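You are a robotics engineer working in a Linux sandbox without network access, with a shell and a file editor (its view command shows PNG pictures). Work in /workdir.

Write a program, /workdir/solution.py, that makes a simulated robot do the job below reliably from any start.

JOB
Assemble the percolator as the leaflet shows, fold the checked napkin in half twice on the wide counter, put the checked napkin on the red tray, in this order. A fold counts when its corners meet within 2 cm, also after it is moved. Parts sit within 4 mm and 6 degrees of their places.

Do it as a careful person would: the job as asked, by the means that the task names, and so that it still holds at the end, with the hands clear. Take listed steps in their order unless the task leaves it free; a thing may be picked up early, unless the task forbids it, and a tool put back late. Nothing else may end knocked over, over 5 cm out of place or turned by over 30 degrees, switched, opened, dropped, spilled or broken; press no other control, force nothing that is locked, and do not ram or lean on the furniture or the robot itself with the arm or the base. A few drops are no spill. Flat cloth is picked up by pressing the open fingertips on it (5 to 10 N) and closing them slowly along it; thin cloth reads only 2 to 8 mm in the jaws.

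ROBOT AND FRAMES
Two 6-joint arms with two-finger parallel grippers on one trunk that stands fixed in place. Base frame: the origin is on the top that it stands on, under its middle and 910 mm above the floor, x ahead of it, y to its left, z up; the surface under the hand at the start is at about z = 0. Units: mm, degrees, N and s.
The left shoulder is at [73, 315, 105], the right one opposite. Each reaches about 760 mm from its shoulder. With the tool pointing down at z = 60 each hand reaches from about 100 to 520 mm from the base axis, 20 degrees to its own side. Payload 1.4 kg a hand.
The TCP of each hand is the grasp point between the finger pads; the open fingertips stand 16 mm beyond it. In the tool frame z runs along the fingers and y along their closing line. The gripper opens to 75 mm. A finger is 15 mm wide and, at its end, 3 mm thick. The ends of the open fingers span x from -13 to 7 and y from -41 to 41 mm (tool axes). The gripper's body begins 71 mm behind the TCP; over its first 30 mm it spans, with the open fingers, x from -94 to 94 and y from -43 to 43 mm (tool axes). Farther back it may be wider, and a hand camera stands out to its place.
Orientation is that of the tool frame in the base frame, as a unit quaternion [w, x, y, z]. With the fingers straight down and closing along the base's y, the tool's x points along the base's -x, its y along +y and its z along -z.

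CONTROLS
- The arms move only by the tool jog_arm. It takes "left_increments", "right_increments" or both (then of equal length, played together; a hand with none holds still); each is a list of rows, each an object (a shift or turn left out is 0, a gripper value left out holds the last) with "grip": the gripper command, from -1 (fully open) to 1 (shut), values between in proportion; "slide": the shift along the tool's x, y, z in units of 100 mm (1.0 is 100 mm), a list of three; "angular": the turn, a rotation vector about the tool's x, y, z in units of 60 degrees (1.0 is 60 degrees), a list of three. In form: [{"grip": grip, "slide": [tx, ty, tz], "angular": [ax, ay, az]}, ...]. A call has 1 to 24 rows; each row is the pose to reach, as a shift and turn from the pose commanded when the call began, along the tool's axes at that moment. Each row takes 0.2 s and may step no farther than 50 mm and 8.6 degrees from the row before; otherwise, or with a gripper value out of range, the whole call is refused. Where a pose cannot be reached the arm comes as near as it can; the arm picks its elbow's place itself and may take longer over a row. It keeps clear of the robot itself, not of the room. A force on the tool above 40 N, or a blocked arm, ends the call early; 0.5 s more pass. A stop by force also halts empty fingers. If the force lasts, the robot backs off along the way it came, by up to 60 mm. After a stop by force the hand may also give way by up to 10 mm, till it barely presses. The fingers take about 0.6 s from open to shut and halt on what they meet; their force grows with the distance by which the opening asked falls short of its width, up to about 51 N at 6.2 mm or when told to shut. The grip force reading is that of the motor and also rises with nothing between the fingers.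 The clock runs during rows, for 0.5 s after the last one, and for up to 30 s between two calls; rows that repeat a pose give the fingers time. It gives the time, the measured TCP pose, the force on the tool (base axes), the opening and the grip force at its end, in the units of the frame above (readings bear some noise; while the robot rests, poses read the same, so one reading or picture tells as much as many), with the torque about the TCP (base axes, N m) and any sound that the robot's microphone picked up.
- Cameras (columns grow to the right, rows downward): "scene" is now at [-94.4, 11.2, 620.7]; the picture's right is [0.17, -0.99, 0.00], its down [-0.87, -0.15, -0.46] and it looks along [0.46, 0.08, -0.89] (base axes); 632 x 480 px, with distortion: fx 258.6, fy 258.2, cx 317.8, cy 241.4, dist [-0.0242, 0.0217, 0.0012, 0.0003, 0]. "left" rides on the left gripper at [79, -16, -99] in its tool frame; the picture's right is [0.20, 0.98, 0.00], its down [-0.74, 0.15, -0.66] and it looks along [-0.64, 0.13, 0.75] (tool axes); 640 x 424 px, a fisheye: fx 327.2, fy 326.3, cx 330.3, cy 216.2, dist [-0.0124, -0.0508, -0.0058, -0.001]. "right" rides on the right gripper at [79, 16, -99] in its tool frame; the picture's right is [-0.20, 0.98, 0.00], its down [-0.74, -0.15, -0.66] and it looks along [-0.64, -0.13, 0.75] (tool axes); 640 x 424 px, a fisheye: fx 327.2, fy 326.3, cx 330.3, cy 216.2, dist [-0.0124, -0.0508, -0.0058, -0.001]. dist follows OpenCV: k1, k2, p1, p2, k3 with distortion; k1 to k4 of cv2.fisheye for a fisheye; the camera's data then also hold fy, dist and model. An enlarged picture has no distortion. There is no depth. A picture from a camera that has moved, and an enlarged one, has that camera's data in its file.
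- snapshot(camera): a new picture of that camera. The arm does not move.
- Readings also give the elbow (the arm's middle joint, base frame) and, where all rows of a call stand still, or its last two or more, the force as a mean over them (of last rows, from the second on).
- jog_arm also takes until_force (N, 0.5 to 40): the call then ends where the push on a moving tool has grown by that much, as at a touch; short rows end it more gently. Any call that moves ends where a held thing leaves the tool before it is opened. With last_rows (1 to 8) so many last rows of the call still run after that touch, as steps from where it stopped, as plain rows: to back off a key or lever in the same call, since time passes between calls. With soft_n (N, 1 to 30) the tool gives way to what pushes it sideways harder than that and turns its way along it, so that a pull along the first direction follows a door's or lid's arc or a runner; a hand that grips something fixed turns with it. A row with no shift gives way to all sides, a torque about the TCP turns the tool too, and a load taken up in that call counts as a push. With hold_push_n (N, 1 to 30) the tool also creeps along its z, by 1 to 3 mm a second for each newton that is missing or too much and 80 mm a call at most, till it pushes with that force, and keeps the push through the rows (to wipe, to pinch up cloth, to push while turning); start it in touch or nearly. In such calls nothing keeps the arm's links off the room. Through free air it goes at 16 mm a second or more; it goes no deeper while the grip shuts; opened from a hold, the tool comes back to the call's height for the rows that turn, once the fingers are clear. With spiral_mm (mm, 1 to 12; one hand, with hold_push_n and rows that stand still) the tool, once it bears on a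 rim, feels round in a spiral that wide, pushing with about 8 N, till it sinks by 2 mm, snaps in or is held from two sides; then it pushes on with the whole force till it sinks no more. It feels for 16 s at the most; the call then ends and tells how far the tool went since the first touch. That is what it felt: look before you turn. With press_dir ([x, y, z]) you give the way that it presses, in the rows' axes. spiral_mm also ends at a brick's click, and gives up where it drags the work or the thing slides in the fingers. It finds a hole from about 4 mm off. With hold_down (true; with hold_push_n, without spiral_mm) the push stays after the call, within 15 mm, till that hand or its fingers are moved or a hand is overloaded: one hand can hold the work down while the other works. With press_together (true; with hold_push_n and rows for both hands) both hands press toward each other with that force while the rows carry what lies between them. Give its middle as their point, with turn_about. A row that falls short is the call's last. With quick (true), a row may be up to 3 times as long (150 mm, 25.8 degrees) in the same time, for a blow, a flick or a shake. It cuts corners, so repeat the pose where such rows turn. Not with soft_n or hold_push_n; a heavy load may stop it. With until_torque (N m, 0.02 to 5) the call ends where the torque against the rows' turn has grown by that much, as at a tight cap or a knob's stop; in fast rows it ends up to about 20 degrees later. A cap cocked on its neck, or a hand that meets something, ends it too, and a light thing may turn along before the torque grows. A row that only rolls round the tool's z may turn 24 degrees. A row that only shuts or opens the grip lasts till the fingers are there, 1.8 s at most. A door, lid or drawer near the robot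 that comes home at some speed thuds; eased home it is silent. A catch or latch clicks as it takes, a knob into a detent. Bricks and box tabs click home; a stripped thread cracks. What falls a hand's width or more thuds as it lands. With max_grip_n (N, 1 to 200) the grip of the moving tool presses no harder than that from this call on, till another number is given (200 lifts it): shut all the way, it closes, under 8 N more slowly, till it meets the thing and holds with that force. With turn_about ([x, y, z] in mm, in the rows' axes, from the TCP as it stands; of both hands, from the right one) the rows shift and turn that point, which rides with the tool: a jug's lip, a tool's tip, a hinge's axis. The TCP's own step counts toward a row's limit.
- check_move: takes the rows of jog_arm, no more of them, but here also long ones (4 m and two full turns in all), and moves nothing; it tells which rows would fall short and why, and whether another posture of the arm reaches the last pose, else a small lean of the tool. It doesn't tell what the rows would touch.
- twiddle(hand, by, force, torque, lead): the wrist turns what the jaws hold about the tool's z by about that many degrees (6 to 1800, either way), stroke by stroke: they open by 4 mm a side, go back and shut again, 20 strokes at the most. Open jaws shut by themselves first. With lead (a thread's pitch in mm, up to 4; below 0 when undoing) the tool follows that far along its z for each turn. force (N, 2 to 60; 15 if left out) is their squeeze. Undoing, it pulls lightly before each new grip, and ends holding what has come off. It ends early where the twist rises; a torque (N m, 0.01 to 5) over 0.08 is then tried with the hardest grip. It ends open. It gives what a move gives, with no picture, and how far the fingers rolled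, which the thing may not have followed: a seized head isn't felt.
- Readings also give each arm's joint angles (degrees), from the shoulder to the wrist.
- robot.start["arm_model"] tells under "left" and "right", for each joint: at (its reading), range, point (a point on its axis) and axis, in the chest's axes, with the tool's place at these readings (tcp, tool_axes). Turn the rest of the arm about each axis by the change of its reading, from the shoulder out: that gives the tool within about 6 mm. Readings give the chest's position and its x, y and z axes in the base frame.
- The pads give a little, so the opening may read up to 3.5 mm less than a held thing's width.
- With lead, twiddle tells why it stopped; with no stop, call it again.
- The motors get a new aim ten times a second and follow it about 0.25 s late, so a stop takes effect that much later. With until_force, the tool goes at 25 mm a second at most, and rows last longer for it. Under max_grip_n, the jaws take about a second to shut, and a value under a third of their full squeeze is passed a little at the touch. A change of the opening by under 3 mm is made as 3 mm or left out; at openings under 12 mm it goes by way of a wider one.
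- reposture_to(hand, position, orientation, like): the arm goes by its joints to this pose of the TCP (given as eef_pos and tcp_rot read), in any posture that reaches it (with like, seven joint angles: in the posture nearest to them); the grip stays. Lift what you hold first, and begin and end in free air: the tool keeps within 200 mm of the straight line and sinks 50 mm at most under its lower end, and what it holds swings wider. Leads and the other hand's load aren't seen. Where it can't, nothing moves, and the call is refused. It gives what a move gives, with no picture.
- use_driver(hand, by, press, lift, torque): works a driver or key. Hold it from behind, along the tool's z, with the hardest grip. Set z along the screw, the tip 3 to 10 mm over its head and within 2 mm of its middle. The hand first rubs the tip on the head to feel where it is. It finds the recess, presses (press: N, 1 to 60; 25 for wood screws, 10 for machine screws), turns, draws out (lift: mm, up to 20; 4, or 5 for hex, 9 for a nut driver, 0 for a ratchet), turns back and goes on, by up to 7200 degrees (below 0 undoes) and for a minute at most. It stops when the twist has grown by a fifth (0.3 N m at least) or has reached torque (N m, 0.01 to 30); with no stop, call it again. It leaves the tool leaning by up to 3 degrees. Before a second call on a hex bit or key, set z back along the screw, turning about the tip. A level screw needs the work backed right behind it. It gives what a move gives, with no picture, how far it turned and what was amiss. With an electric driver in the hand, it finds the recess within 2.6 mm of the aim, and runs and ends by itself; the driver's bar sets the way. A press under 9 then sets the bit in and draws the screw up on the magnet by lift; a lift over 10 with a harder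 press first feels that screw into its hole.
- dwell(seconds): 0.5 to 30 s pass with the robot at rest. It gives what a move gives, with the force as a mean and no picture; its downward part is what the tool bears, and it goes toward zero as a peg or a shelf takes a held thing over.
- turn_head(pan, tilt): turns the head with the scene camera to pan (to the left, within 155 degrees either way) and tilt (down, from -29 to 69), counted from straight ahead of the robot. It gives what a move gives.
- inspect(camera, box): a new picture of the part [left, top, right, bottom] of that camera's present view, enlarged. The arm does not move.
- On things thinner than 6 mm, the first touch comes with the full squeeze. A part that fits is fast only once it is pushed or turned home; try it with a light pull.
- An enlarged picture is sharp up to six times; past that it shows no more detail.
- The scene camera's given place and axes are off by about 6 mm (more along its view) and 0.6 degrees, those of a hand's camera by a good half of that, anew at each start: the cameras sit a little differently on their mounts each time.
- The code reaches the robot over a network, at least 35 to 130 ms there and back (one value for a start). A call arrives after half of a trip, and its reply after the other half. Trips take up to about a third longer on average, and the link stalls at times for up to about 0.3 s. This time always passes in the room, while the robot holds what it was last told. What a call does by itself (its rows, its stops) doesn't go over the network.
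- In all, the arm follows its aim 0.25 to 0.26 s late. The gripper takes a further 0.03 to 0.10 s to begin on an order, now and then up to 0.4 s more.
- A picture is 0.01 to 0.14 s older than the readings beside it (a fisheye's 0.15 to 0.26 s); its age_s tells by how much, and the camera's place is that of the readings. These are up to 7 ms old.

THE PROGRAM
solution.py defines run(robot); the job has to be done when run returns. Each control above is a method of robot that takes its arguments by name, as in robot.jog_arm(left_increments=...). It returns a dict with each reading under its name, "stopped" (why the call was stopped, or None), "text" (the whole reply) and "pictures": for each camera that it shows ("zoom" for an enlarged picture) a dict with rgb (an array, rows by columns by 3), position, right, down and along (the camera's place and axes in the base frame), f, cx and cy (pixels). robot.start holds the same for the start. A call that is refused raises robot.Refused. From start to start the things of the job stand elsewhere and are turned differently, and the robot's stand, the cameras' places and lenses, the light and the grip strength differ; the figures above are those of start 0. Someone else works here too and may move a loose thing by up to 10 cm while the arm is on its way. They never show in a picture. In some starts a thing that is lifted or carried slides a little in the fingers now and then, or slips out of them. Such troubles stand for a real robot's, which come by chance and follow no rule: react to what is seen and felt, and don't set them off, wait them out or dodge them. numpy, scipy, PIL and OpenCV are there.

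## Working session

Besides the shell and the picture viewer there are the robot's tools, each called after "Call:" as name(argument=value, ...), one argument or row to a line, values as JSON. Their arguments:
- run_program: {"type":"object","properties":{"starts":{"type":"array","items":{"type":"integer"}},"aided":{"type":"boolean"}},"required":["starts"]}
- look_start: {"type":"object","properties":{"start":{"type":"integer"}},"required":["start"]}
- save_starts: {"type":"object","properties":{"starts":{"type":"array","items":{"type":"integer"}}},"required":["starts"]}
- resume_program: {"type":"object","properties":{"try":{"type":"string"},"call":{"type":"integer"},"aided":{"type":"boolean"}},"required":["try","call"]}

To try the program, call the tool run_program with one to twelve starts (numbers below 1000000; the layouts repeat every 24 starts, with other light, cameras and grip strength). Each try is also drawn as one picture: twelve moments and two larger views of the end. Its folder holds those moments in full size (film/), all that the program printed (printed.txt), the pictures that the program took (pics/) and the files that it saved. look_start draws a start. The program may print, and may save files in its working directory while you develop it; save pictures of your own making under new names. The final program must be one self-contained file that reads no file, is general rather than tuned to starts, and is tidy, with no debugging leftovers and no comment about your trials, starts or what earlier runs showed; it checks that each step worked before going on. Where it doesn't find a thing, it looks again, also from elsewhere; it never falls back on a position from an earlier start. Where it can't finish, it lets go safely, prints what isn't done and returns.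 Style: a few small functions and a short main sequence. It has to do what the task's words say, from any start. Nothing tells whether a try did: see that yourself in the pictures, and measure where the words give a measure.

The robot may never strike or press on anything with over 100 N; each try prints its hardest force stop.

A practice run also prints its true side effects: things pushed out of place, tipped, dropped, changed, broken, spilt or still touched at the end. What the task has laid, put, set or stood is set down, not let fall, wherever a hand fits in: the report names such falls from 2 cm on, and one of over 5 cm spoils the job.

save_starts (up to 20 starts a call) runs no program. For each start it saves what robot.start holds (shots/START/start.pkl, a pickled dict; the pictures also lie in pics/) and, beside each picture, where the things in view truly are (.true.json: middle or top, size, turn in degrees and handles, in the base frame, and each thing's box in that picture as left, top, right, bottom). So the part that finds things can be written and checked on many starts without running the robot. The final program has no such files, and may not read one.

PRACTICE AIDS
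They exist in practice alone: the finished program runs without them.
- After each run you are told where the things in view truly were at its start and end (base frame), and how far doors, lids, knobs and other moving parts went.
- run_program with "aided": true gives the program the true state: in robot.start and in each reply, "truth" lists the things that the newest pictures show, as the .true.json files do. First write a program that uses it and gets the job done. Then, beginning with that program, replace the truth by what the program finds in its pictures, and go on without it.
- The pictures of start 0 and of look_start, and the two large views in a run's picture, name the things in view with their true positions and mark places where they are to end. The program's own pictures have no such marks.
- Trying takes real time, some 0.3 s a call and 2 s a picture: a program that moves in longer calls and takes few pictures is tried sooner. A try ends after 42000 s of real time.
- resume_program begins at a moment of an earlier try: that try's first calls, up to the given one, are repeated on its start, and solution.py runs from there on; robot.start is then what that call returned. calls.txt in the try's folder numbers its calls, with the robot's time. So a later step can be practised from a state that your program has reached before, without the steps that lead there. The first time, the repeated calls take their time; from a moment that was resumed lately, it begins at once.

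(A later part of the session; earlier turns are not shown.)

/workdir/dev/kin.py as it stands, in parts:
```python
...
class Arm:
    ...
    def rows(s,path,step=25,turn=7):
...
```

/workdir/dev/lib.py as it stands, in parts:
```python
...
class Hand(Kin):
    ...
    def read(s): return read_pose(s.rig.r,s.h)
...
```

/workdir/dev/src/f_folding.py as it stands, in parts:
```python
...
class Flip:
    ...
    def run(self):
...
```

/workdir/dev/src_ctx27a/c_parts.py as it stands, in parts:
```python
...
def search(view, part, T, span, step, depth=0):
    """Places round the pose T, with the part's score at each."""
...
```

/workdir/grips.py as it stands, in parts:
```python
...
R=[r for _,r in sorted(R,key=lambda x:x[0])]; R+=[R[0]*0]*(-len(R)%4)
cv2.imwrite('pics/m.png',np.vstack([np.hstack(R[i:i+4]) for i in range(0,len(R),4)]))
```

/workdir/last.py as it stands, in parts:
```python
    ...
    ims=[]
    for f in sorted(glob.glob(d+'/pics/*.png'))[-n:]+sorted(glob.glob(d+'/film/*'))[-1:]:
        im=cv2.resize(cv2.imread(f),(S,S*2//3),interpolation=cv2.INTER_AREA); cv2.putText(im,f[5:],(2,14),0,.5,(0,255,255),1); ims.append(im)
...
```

```bash
cd /workdir && cat > fin.py <<'E'
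import sys,glob,cv2,numpy as np,os,re
# fin.py "cols" size dirs : pictures of a final-build run. cols: D(corner before) H(held right) K(held left) T(top) U(turn) W(right cam mid lay) X(laid) Z(after fold) Y(end)
def g(im): return (255*(im/max(np.percentile(im,99),1)).clip(0,1)**.75).astype(np.uint8)
def crop(im,S):
    hsv=im.astype(float); m=((hsv[...,1]<hsv[...,2]*1.08)&(hsv[...,1]<hsv[...,0]*1.15)).astype(np.uint8)
    return im
cols=sys.argv[1]; S=int(sys.argv[2]); rows=[]
for d in sys.argv[3:]:
    fs=sorted(glob.glob(d+'/pics/*.png')); s=''.join(os.path.basename(f).split('_')[1][0] for f in fs)
    m=list(re.finditer(r'z(r{4,})(l{4,})z(zrz)+zz',s))
    if not m: print(d,s[-50:]); continue
    m=m[-1]; ix={'D':m.start(1)+2,'H':m.end(1)-1,'K':m.end(2)-1,'T':m.end(2),'U':m.start(3),'W':m.start(3)+1,'X':m.start(3)+2,'Z':m.end()-1,'Y':len(fs)-1}
    ims=[]
    for c in cols:
        im=cv2.imread(fs[ix[c]]); h,w=im.shape[:2]
        im={'D':lambda:im[150:390,200:460],'H':lambda:im[140:380,190:450],'K':lambda:im[140:380,210:470],'W':lambda:im[:,90:550]}.get(c,lambda:im[h//8:h-h//8,w//6:w-w//6])()
        ims.append(cv2.resize(g(im),(S,S*12//13),interpolation=cv2.INTER_AREA))
    r=np.hstack(ims); cv2.putText(r,f'{d[14:]} r{len(m[1])-3} l{len(m[2])-3}',(2,14),0,.5,(0,255,255),2); rows.append(r)
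n=max(1,1950//rows[0].shape[1]); rows+=[rows[0]*0]*(-len(rows)%n)
cv2.imwrite('pics/m.png',np.vstack([np.hstack(rows[i:i+n]) for i in range(0,len(rows),n)]))
E
python3 fin.py DHXZ 240 runs/172_*
```

```text
(no output)
```

View /workdir/pics/m.png

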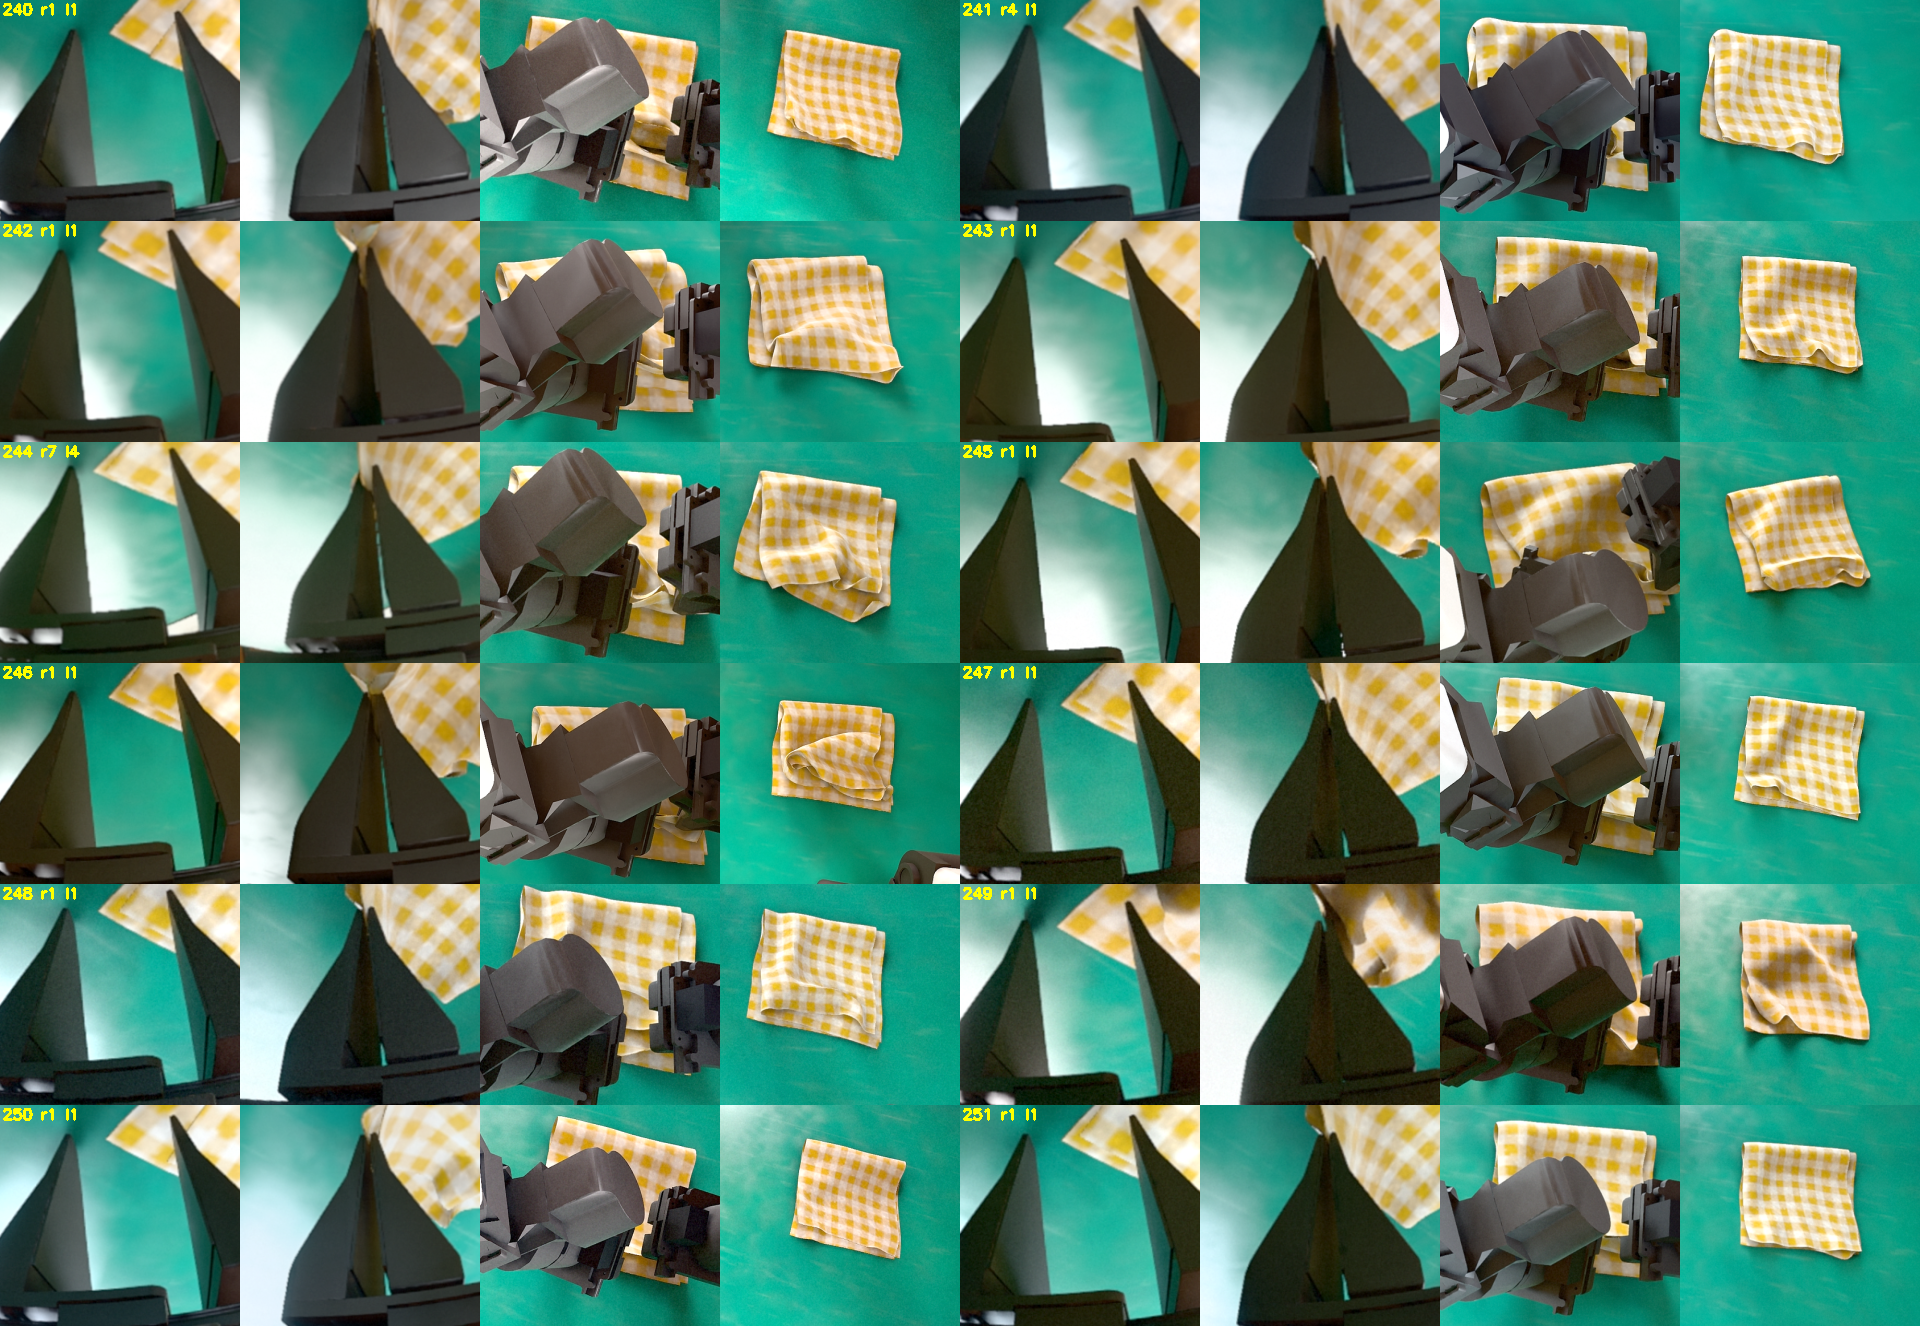

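```bash
cd /workdir && cat > cls.py <<'E'
import sys,re,ast,numpy as np
R=[]
for d in sys.argv[1:]:
    try: L=open(d+'/out.txt').read().split('\n')
    except: continue
    j=[k for k,l in enumerate(L) if l.startswith('scrape r')]
    i=[k for k,l in enumerate(L) if l.startswith('down')]
    if not j or not i: continue
    pre=re.search(r'(\[\[\S+)',[l for l in L[:j[0]] if l.startswith('look')][-1])
    if not pre: continue
    P=ast.literal_eval(pre[1]); s=L[j[0]].split()
    try: log=ast.literal_eval(s[2])
    except: continue
    if len(P)!=2 or len(log)<4: continue
    a,b=-P[1][0],P[1][1]; c=-a*.574+b*.819
    nx=[l for l in L[i[-1]:] if l.startswith('look')][0]; g=max(map(int,re.search(r'gaps ([\d ]+) ',nx)[1].split()))
    sp=[l for l in L if l.startswith('span')]; span=int(re.match(r'\d+',sp[0].split()[-1])[0]) if sp else 0
    R.append((c-log[-2][-1],f'{d[5:8]}:{d[14:]} a{a} b{b} hand {log[1]},{log[-2][-1]},{log[-1][-1]} trav {log[0]},{log[-2][1]},{log[-1][1]} sl {log[-2][0]},{log[-1][0]} w{s[3]} cl{s[4]} n{len(j)} span{span} gap{g}'))
for c,t in sorted(R): print(f'{c:5.1f}',t)
E
python3 cls.py runs/16[6-9]_* runs/17[01]_*
```

```text
-38.6 166:167 a17 b-23 hand 2,10,24 trav 5,10,24 sl -16,-26 w2.60 cl30 n2 span103 gap44
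-29.4 166:205 a16 b-10 hand 2,12,23 trav 7,12,23 sl -23,-26 w2.00 cl49 n1 span109 gap24
-24.0 170:224 a27 b-8 hand 1,2,1 trav 6,4,14 sl -22,-22 w2.10 cl41 n1 span108 gap31
-20.0 166:214 a11 b-2 hand 1,12,24 trav 5,12,24 sl -19,-28 w2.30 cl41 n1 span106 gap43
-19.1 166:168 a11 b-1 hand 2,12,26 trav 5,12,26 sl -19,-23 w2.30 cl46 n1 span94 gap21
-18.6 167:167 a16 b-9 hand 1,2,2 trav 6,12,24 sl -16,-22 w2.20 cl51 n1 span107 gap43
-18.4 169:145 a14 b-9 hand 2,3,2 trav 7,3,14 sl -22,-21 w1.70 cl49 n1 span120 gap17
-18.1 166:213 a12 b-10 hand -2,3,14 trav 7,3,14 sl -27,-29 w1.50 cl53 n1 span104 gap19
-16.0 166:207 a11 b-2 hand 2,8,22 trav 7,8,22 sl -11,-17 w2.00 cl46 n1 span99 gap31
-15.6 170:217 a12 b-7 hand 2,3,3 trav 6,3,14 sl -22,-26 w1.50 cl10 n2 span101 gap22
-13.3 167:194 a12 b-3 hand 2,4,3 trav 7,10,21 sl -20,-24 w1.60 cl8 n2 span116 gap24
-13.3 167:213 a8 b-7 hand 2,3,3 trav 7,4,13 sl -19,-18 w1.90 cl41 n1 span100 gap22
-12.9 168:194 a13 b-3 hand 2,3,2 trav 7,3,13 sl -24,-24 w1.60 cl4 n2 span113 gap30
-12.2 168:145 a11 b-6 hand 0,1,1 trav 5,4,14 sl -23,-23 w2.00 cl42 n1 span118 gap22
-11.4 171:229 a8 b-1 hand 4,6,6 trav 7,10,23 sl -20,-25 w2.20 cl44 n1 span112 gap38
-11.3 170:221 a12 b-3 hand 1,2,2 trav 6,4,14 sl -25,-24 w2.30 cl0 n2 span91 gap29
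-10.4 167:174 a10 b-2 hand 2,3,3 trav 7,12,24 sl -22,-24 w2.60 cl67 n1 span115 gap15
-10.2 168:168 a10 b-3 hand 2,2,2 trav 6,12,24 sl -20,-27 w2.30 cl48 n1 span120 gap13
-10.1 170:223 a11 b-1 hand 1,3,4 trav 5,11,24 sl -23,-28 w2.50 cl44 n1 span115 gap48
-10.1 171:237 a11 b-1 hand 2,3,3 trav 8,11,21 sl -16,-13 w1.70 cl13 n2 span91 gap25
-10.0 168:214 a11 b-2 hand 2,2,1 trav 6,12,25 sl -19,-25 w2.30 cl53 n1 span117 gap27
 -9.6 168:164 a10 b-1 hand 1,3,3 trav 6,11,22 sl -20,-26 w2.20 cl44 n1 span109 gap46
 -9.0 167:214 a11 b-2 hand 0,1,1 trav 6,12,25 sl -20,-28 w2.50 cl42 n1 span116 gap33
 -9.0 168:171 a11 b-2 hand 0,1,1 trav 6,4,16 sl -25,-25 w2.20 cl35 n1 span112 gap24
 -8.9 166:170 a10 b1 hand 1,4,15 trav 8,4,15 sl -21,-25 w2.40 cl47 n1 span126 gap15
 -8.7 170:216 a10 b0 hand 2,3,4 trav 6,5,14 sl -23,-27 w1.80 cl48 n1 span132 gap18
 -8.7 171:233 a12 b-1 hand 0,1,2 trav 5,14,26 sl -22,-25 w2.30 cl55 n1 span140 gap14
 -8.6 170:222 a10 b-1 hand 1,2,1 trav 6,11,23 sl -20,-25 w2.00 cl43 n1 span103 gap38
 -8.4 169:164 a8 b-1 hand 2,3,3 trav 7,12,24 sl -22,-27 w2.50 cl54 n1 span122 gap20
 -8.2 168:159 a9 b0 hand 2,3,2 trav 7,10,22 sl -19,-26 w2.30 cl49 n1 span138 gap16
 -8.0 166:206 a7 b0 hand 1,4,13 trav 7,4,13 sl -25,-25 w3.10 cl36 n1 span115 gap17
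 -7.9 169:162 a10 b1 hand 2,3,3 trav 7,5,15 sl -22,-17 w1.70 cl7 n2 span116 gap14
 -7.8 169:154 a9 b-2 hand 1,1,1 trav 5,10,24 sl -19,-29 w2.60 cl44 n1 span115 gap23
 -7.6 168:215 a13 b1 hand 1,1,0 trav 5,11,23 sl -18,-21 w2.30 cl54 n1 span106 gap17
 -7.5 168:167 a11 b1 hand 2,2,2 trav 5,10,23 sl -15,-21 w2.60 cl54 n1 span113 gap15
 -7.5 171:231 a11 b1 hand 1,2,2 trav 7,11,22 sl -17,-20 w1.90 cl55 n1 span115 gap23
 -7.1 168:177 a11 b-1 hand 1,0,-1 trav 4,11,25 sl -20,-28 w2.40 cl41 n1 span100 gap40
 -6.9 167:207 a10 b1 hand 1,2,2 trav 6,7,20 sl -10,-15 w2.30 cl51 n1 span111 gap17
 -6.9 171:234 a10 b1 hand 2,2,2 trav 6,13,23 sl -21,-16 w2.60 cl50 n1 span110 gap13
 -6.7 170:226 a10 b0 hand 0,1,1 trav 4,9,23 sl -19,-26 w2.40 cl42 n1 span105 gap37
 -6.5 166:160 a10 b4 hand 1,4,15 trav 8,4,15 sl -20,-21 w2.30 cl47 n1 span127 gap16
 -6.0 168:176 a7 b0 hand 1,2,2 trav 5,11,22 sl -18,-21 w2.50 cl54 n1 span125 gap12
 -5.5 171:235 a9 b2 hand 2,2,1 trav 5,11,23 sl -23,-27 w2.70 cl51 n1 span126 gap20
 -5.1 169:177 a10 b2 hand 1,1,0 trav 5,13,24 sl -21,-22 w3.40 cl53 n1 span145 gap13
 -4.7 169:194 a9 b3 hand 1,2,2 trav 8,10,20 sl -24,-26 w2.90 cl54 n1 span145 gap18
 -4.3 169:165 a8 b4 hand 2,3,3 trav 8,3,12 sl -21,-20 w2.50 cl47 n1 span107 gap16
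 -4.1 170:220 a8 b3 hand -1,2,3 trav 5,4,15 sl -24,-24 w1.50 cl3 n2 span108 gap29
 -4.0 169:214 a8 b2 hand 1,1,1 trav 5,13,24 sl -19,-18 w2.00 cl54 n1 span118 gap24
 -3.7 170:227 a7 b4 hand 1,3,2 trav 7,11,22 sl -19,-21 w2.70 cl54 n1 span129 gap14
 -3.7 171:232 a7 b4 hand 1,3,2 trav 7,11,21 sl -16,-14 w2.20 cl46 n1 span101 gap12
 -3.7 170:225 a9 b3 hand 0,1,0 trav 6,5,16 sl -29,-29 w2.20 cl52 n1 span137 gap12
 -3.2 171:239 a6 b4 hand 2,3,3 trav 6,11,22 sl -17,-20 w2.20 cl45 n1 span124 gap18
 -2.9 170:219 a11 b3 hand 0,-1,-1 trav 4,10,25 sl -18,-27 w2.30 cl53 n1 span112 gap14
 -2.5 170:218 a6 b6 hand 2,4,4 trav 7,10,20 sl -19,-18 w2.20 cl52 n1 span132 gap11
 -2.2 169:148 a6 b4 hand 1,2,3 trav 5,4,19 sl -21,-30 w2.20 cl53 n1 span135 gap19
 -2.0 171:238 a8 b2 hand -1,-1,-1 trav 6,14,25 sl -24,-25 w1.70 cl53 n1 span112 gap16
 -1.2 171:236 a6 b4 hand 0,1,2 trav 6,14,24 sl -24,-26 w1.90 cl54 n1 span124 gap18
 -0.5 171:230 a7 b8 hand 2,3,2 trav 8,13,23 sl -21,-20 w2.20 cl53 n1 span125 gap15
  0.1 171:228 a6 b8 hand 0,3,2 trav 6,12,21 sl -19,-22 w1.80 cl55 n1 span140 gap11
 12.4 166:194 a1 b28 hand 2,10,20 trav 7,10,20 sl -19,-19 w0.00 cl16 n2 span133 gap28
 14.1 166:174 a-1 b30 hand 2,11,21 trav 5,11,21 sl -17,-16 w1.60 cl56 n1 span129 gap140
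```

```bash
cd /workdir && cat > f1pic.py <<'E'
import sys,glob,cv2,numpy as np,os,re
def g(im): return (255*(im/max(np.percentile(im,99),1)).clip(0,1)**.75).astype(np.uint8)
rows=[]
for d in sys.argv[1:]:
    fs=sorted(glob.glob(d+'/pics/*.png')); s=''.join(os.path.basename(f).split('_')[1][0] for f in fs)
    m=list(re.finditer(r'z(r{4,})(l{4,})z(zrz)+zz',s))[-1]
    ims=[cv2.resize(g(cv2.imread(fs[i])),(480,340),interpolation=cv2.INTER_AREA) for i in (m.start()-1,m.start()+1)]
    r=np.hstack(ims); cv2.putText(r,d[14:],(2,14),0,.5,(0,255,255),2); rows.append(r)
cv2.imwrite('pics/m.png',np.vstack([np.hstack(rows[i:i+2]) for i in range(0,len(rows),2)]))
E
python3 f1pic.py runs/172_start{240,249,250,242,246,244}
```

```text
(no output)
```

View /workdir/pics/m.png

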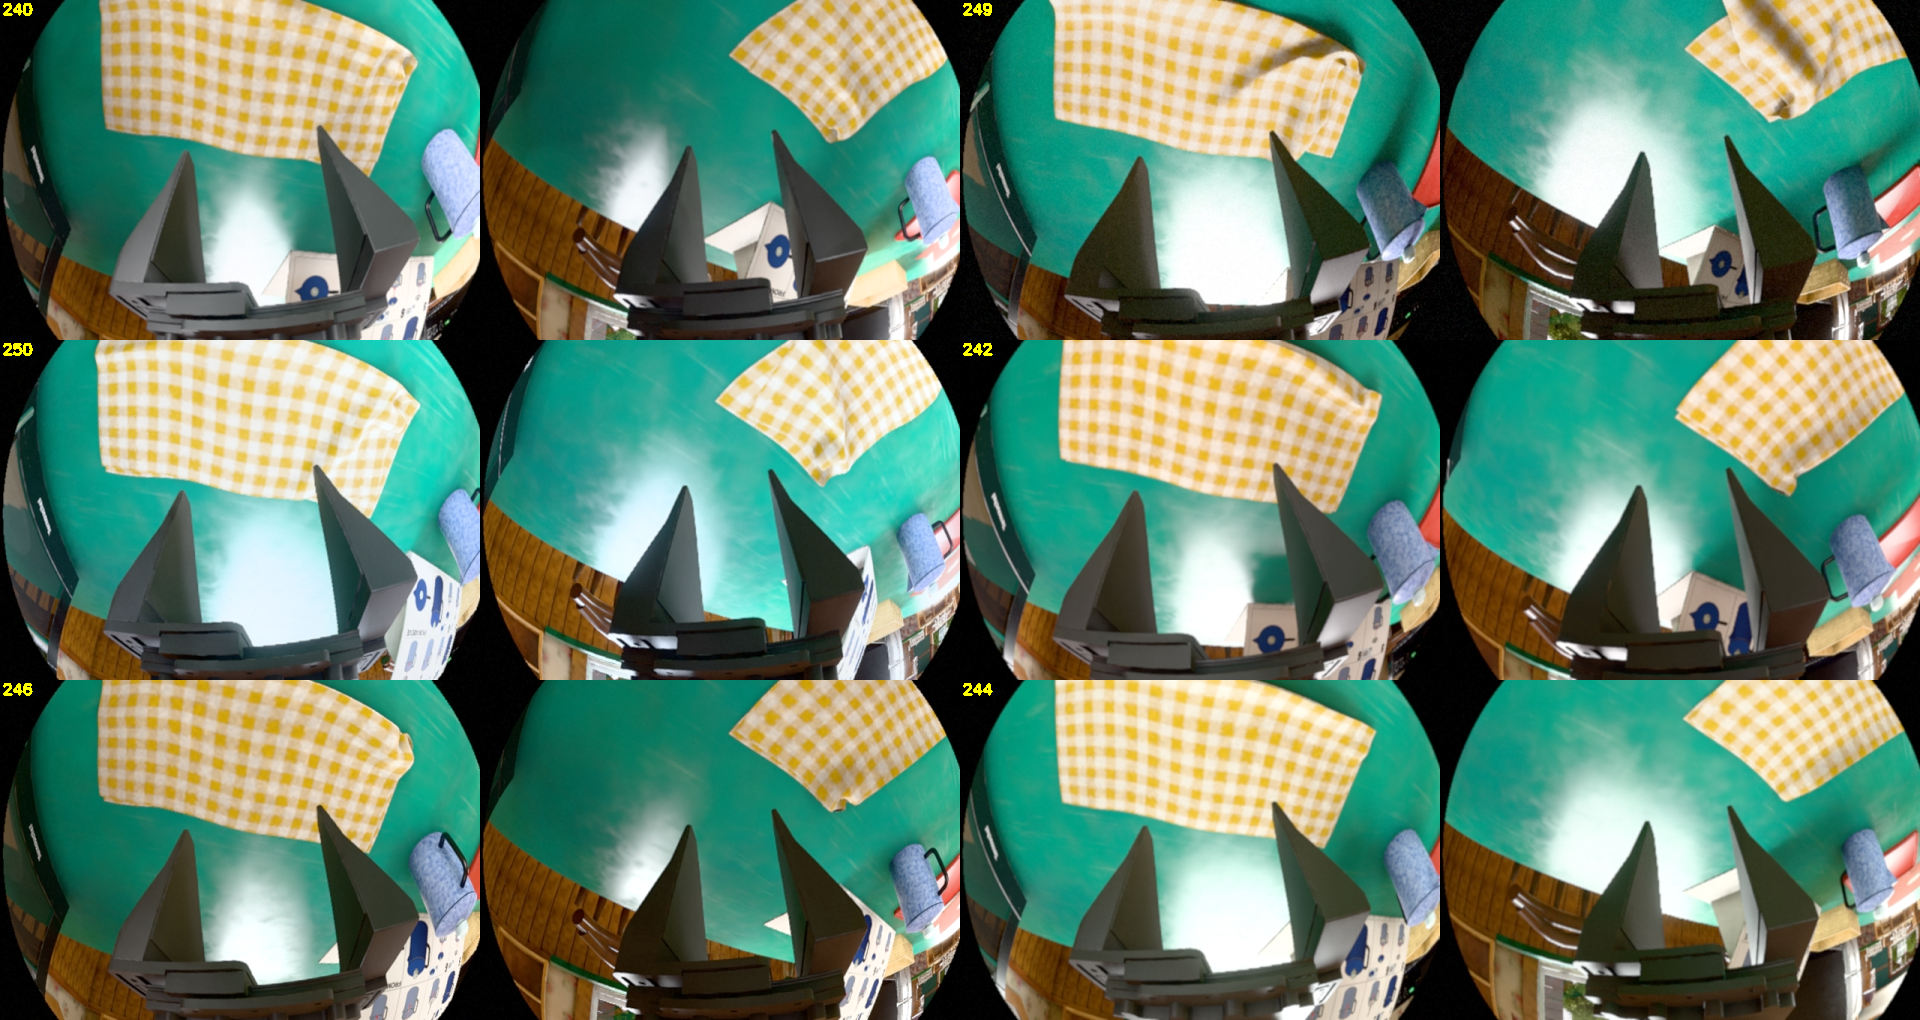

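```bash
cd /workdir && cat > g2.py <<'E'
import sys,re,glob,cv2,numpy as np
R=[]
def g(im): return (255*(im/max(np.percentile(im,99),1)).clip(0,1)**.75).astype(np.uint8)
for d in sys.argv[1:]:
    ims=[cv2.resize(g(cv2.imread(sorted(glob.glob(f'{d}/s*_{t}.jpg'))[0])[90:330,180:480]),(320,256),interpolation=cv2.INTER_CUBIC) for t in 'abc']
    r=np.hstack(ims); cv2.putText(r,d[5:],(2,14),0,.5,(0,0,0),2); R.append(r)
R+=[R[0]*0]*(-len(R)%2)
cv2.imwrite('pics/m.png',np.vstack([np.hstack(R[i:i+2]) for i in range(0,len(R),2)]))
E
python3 g2.py runs/170_start222 runs/171_start233 runs/170_start223 runs/171_start228 runs/170_start226 runs/169_start177 runs/168_start177 runs/168_start159
```

```text
(no output)
```

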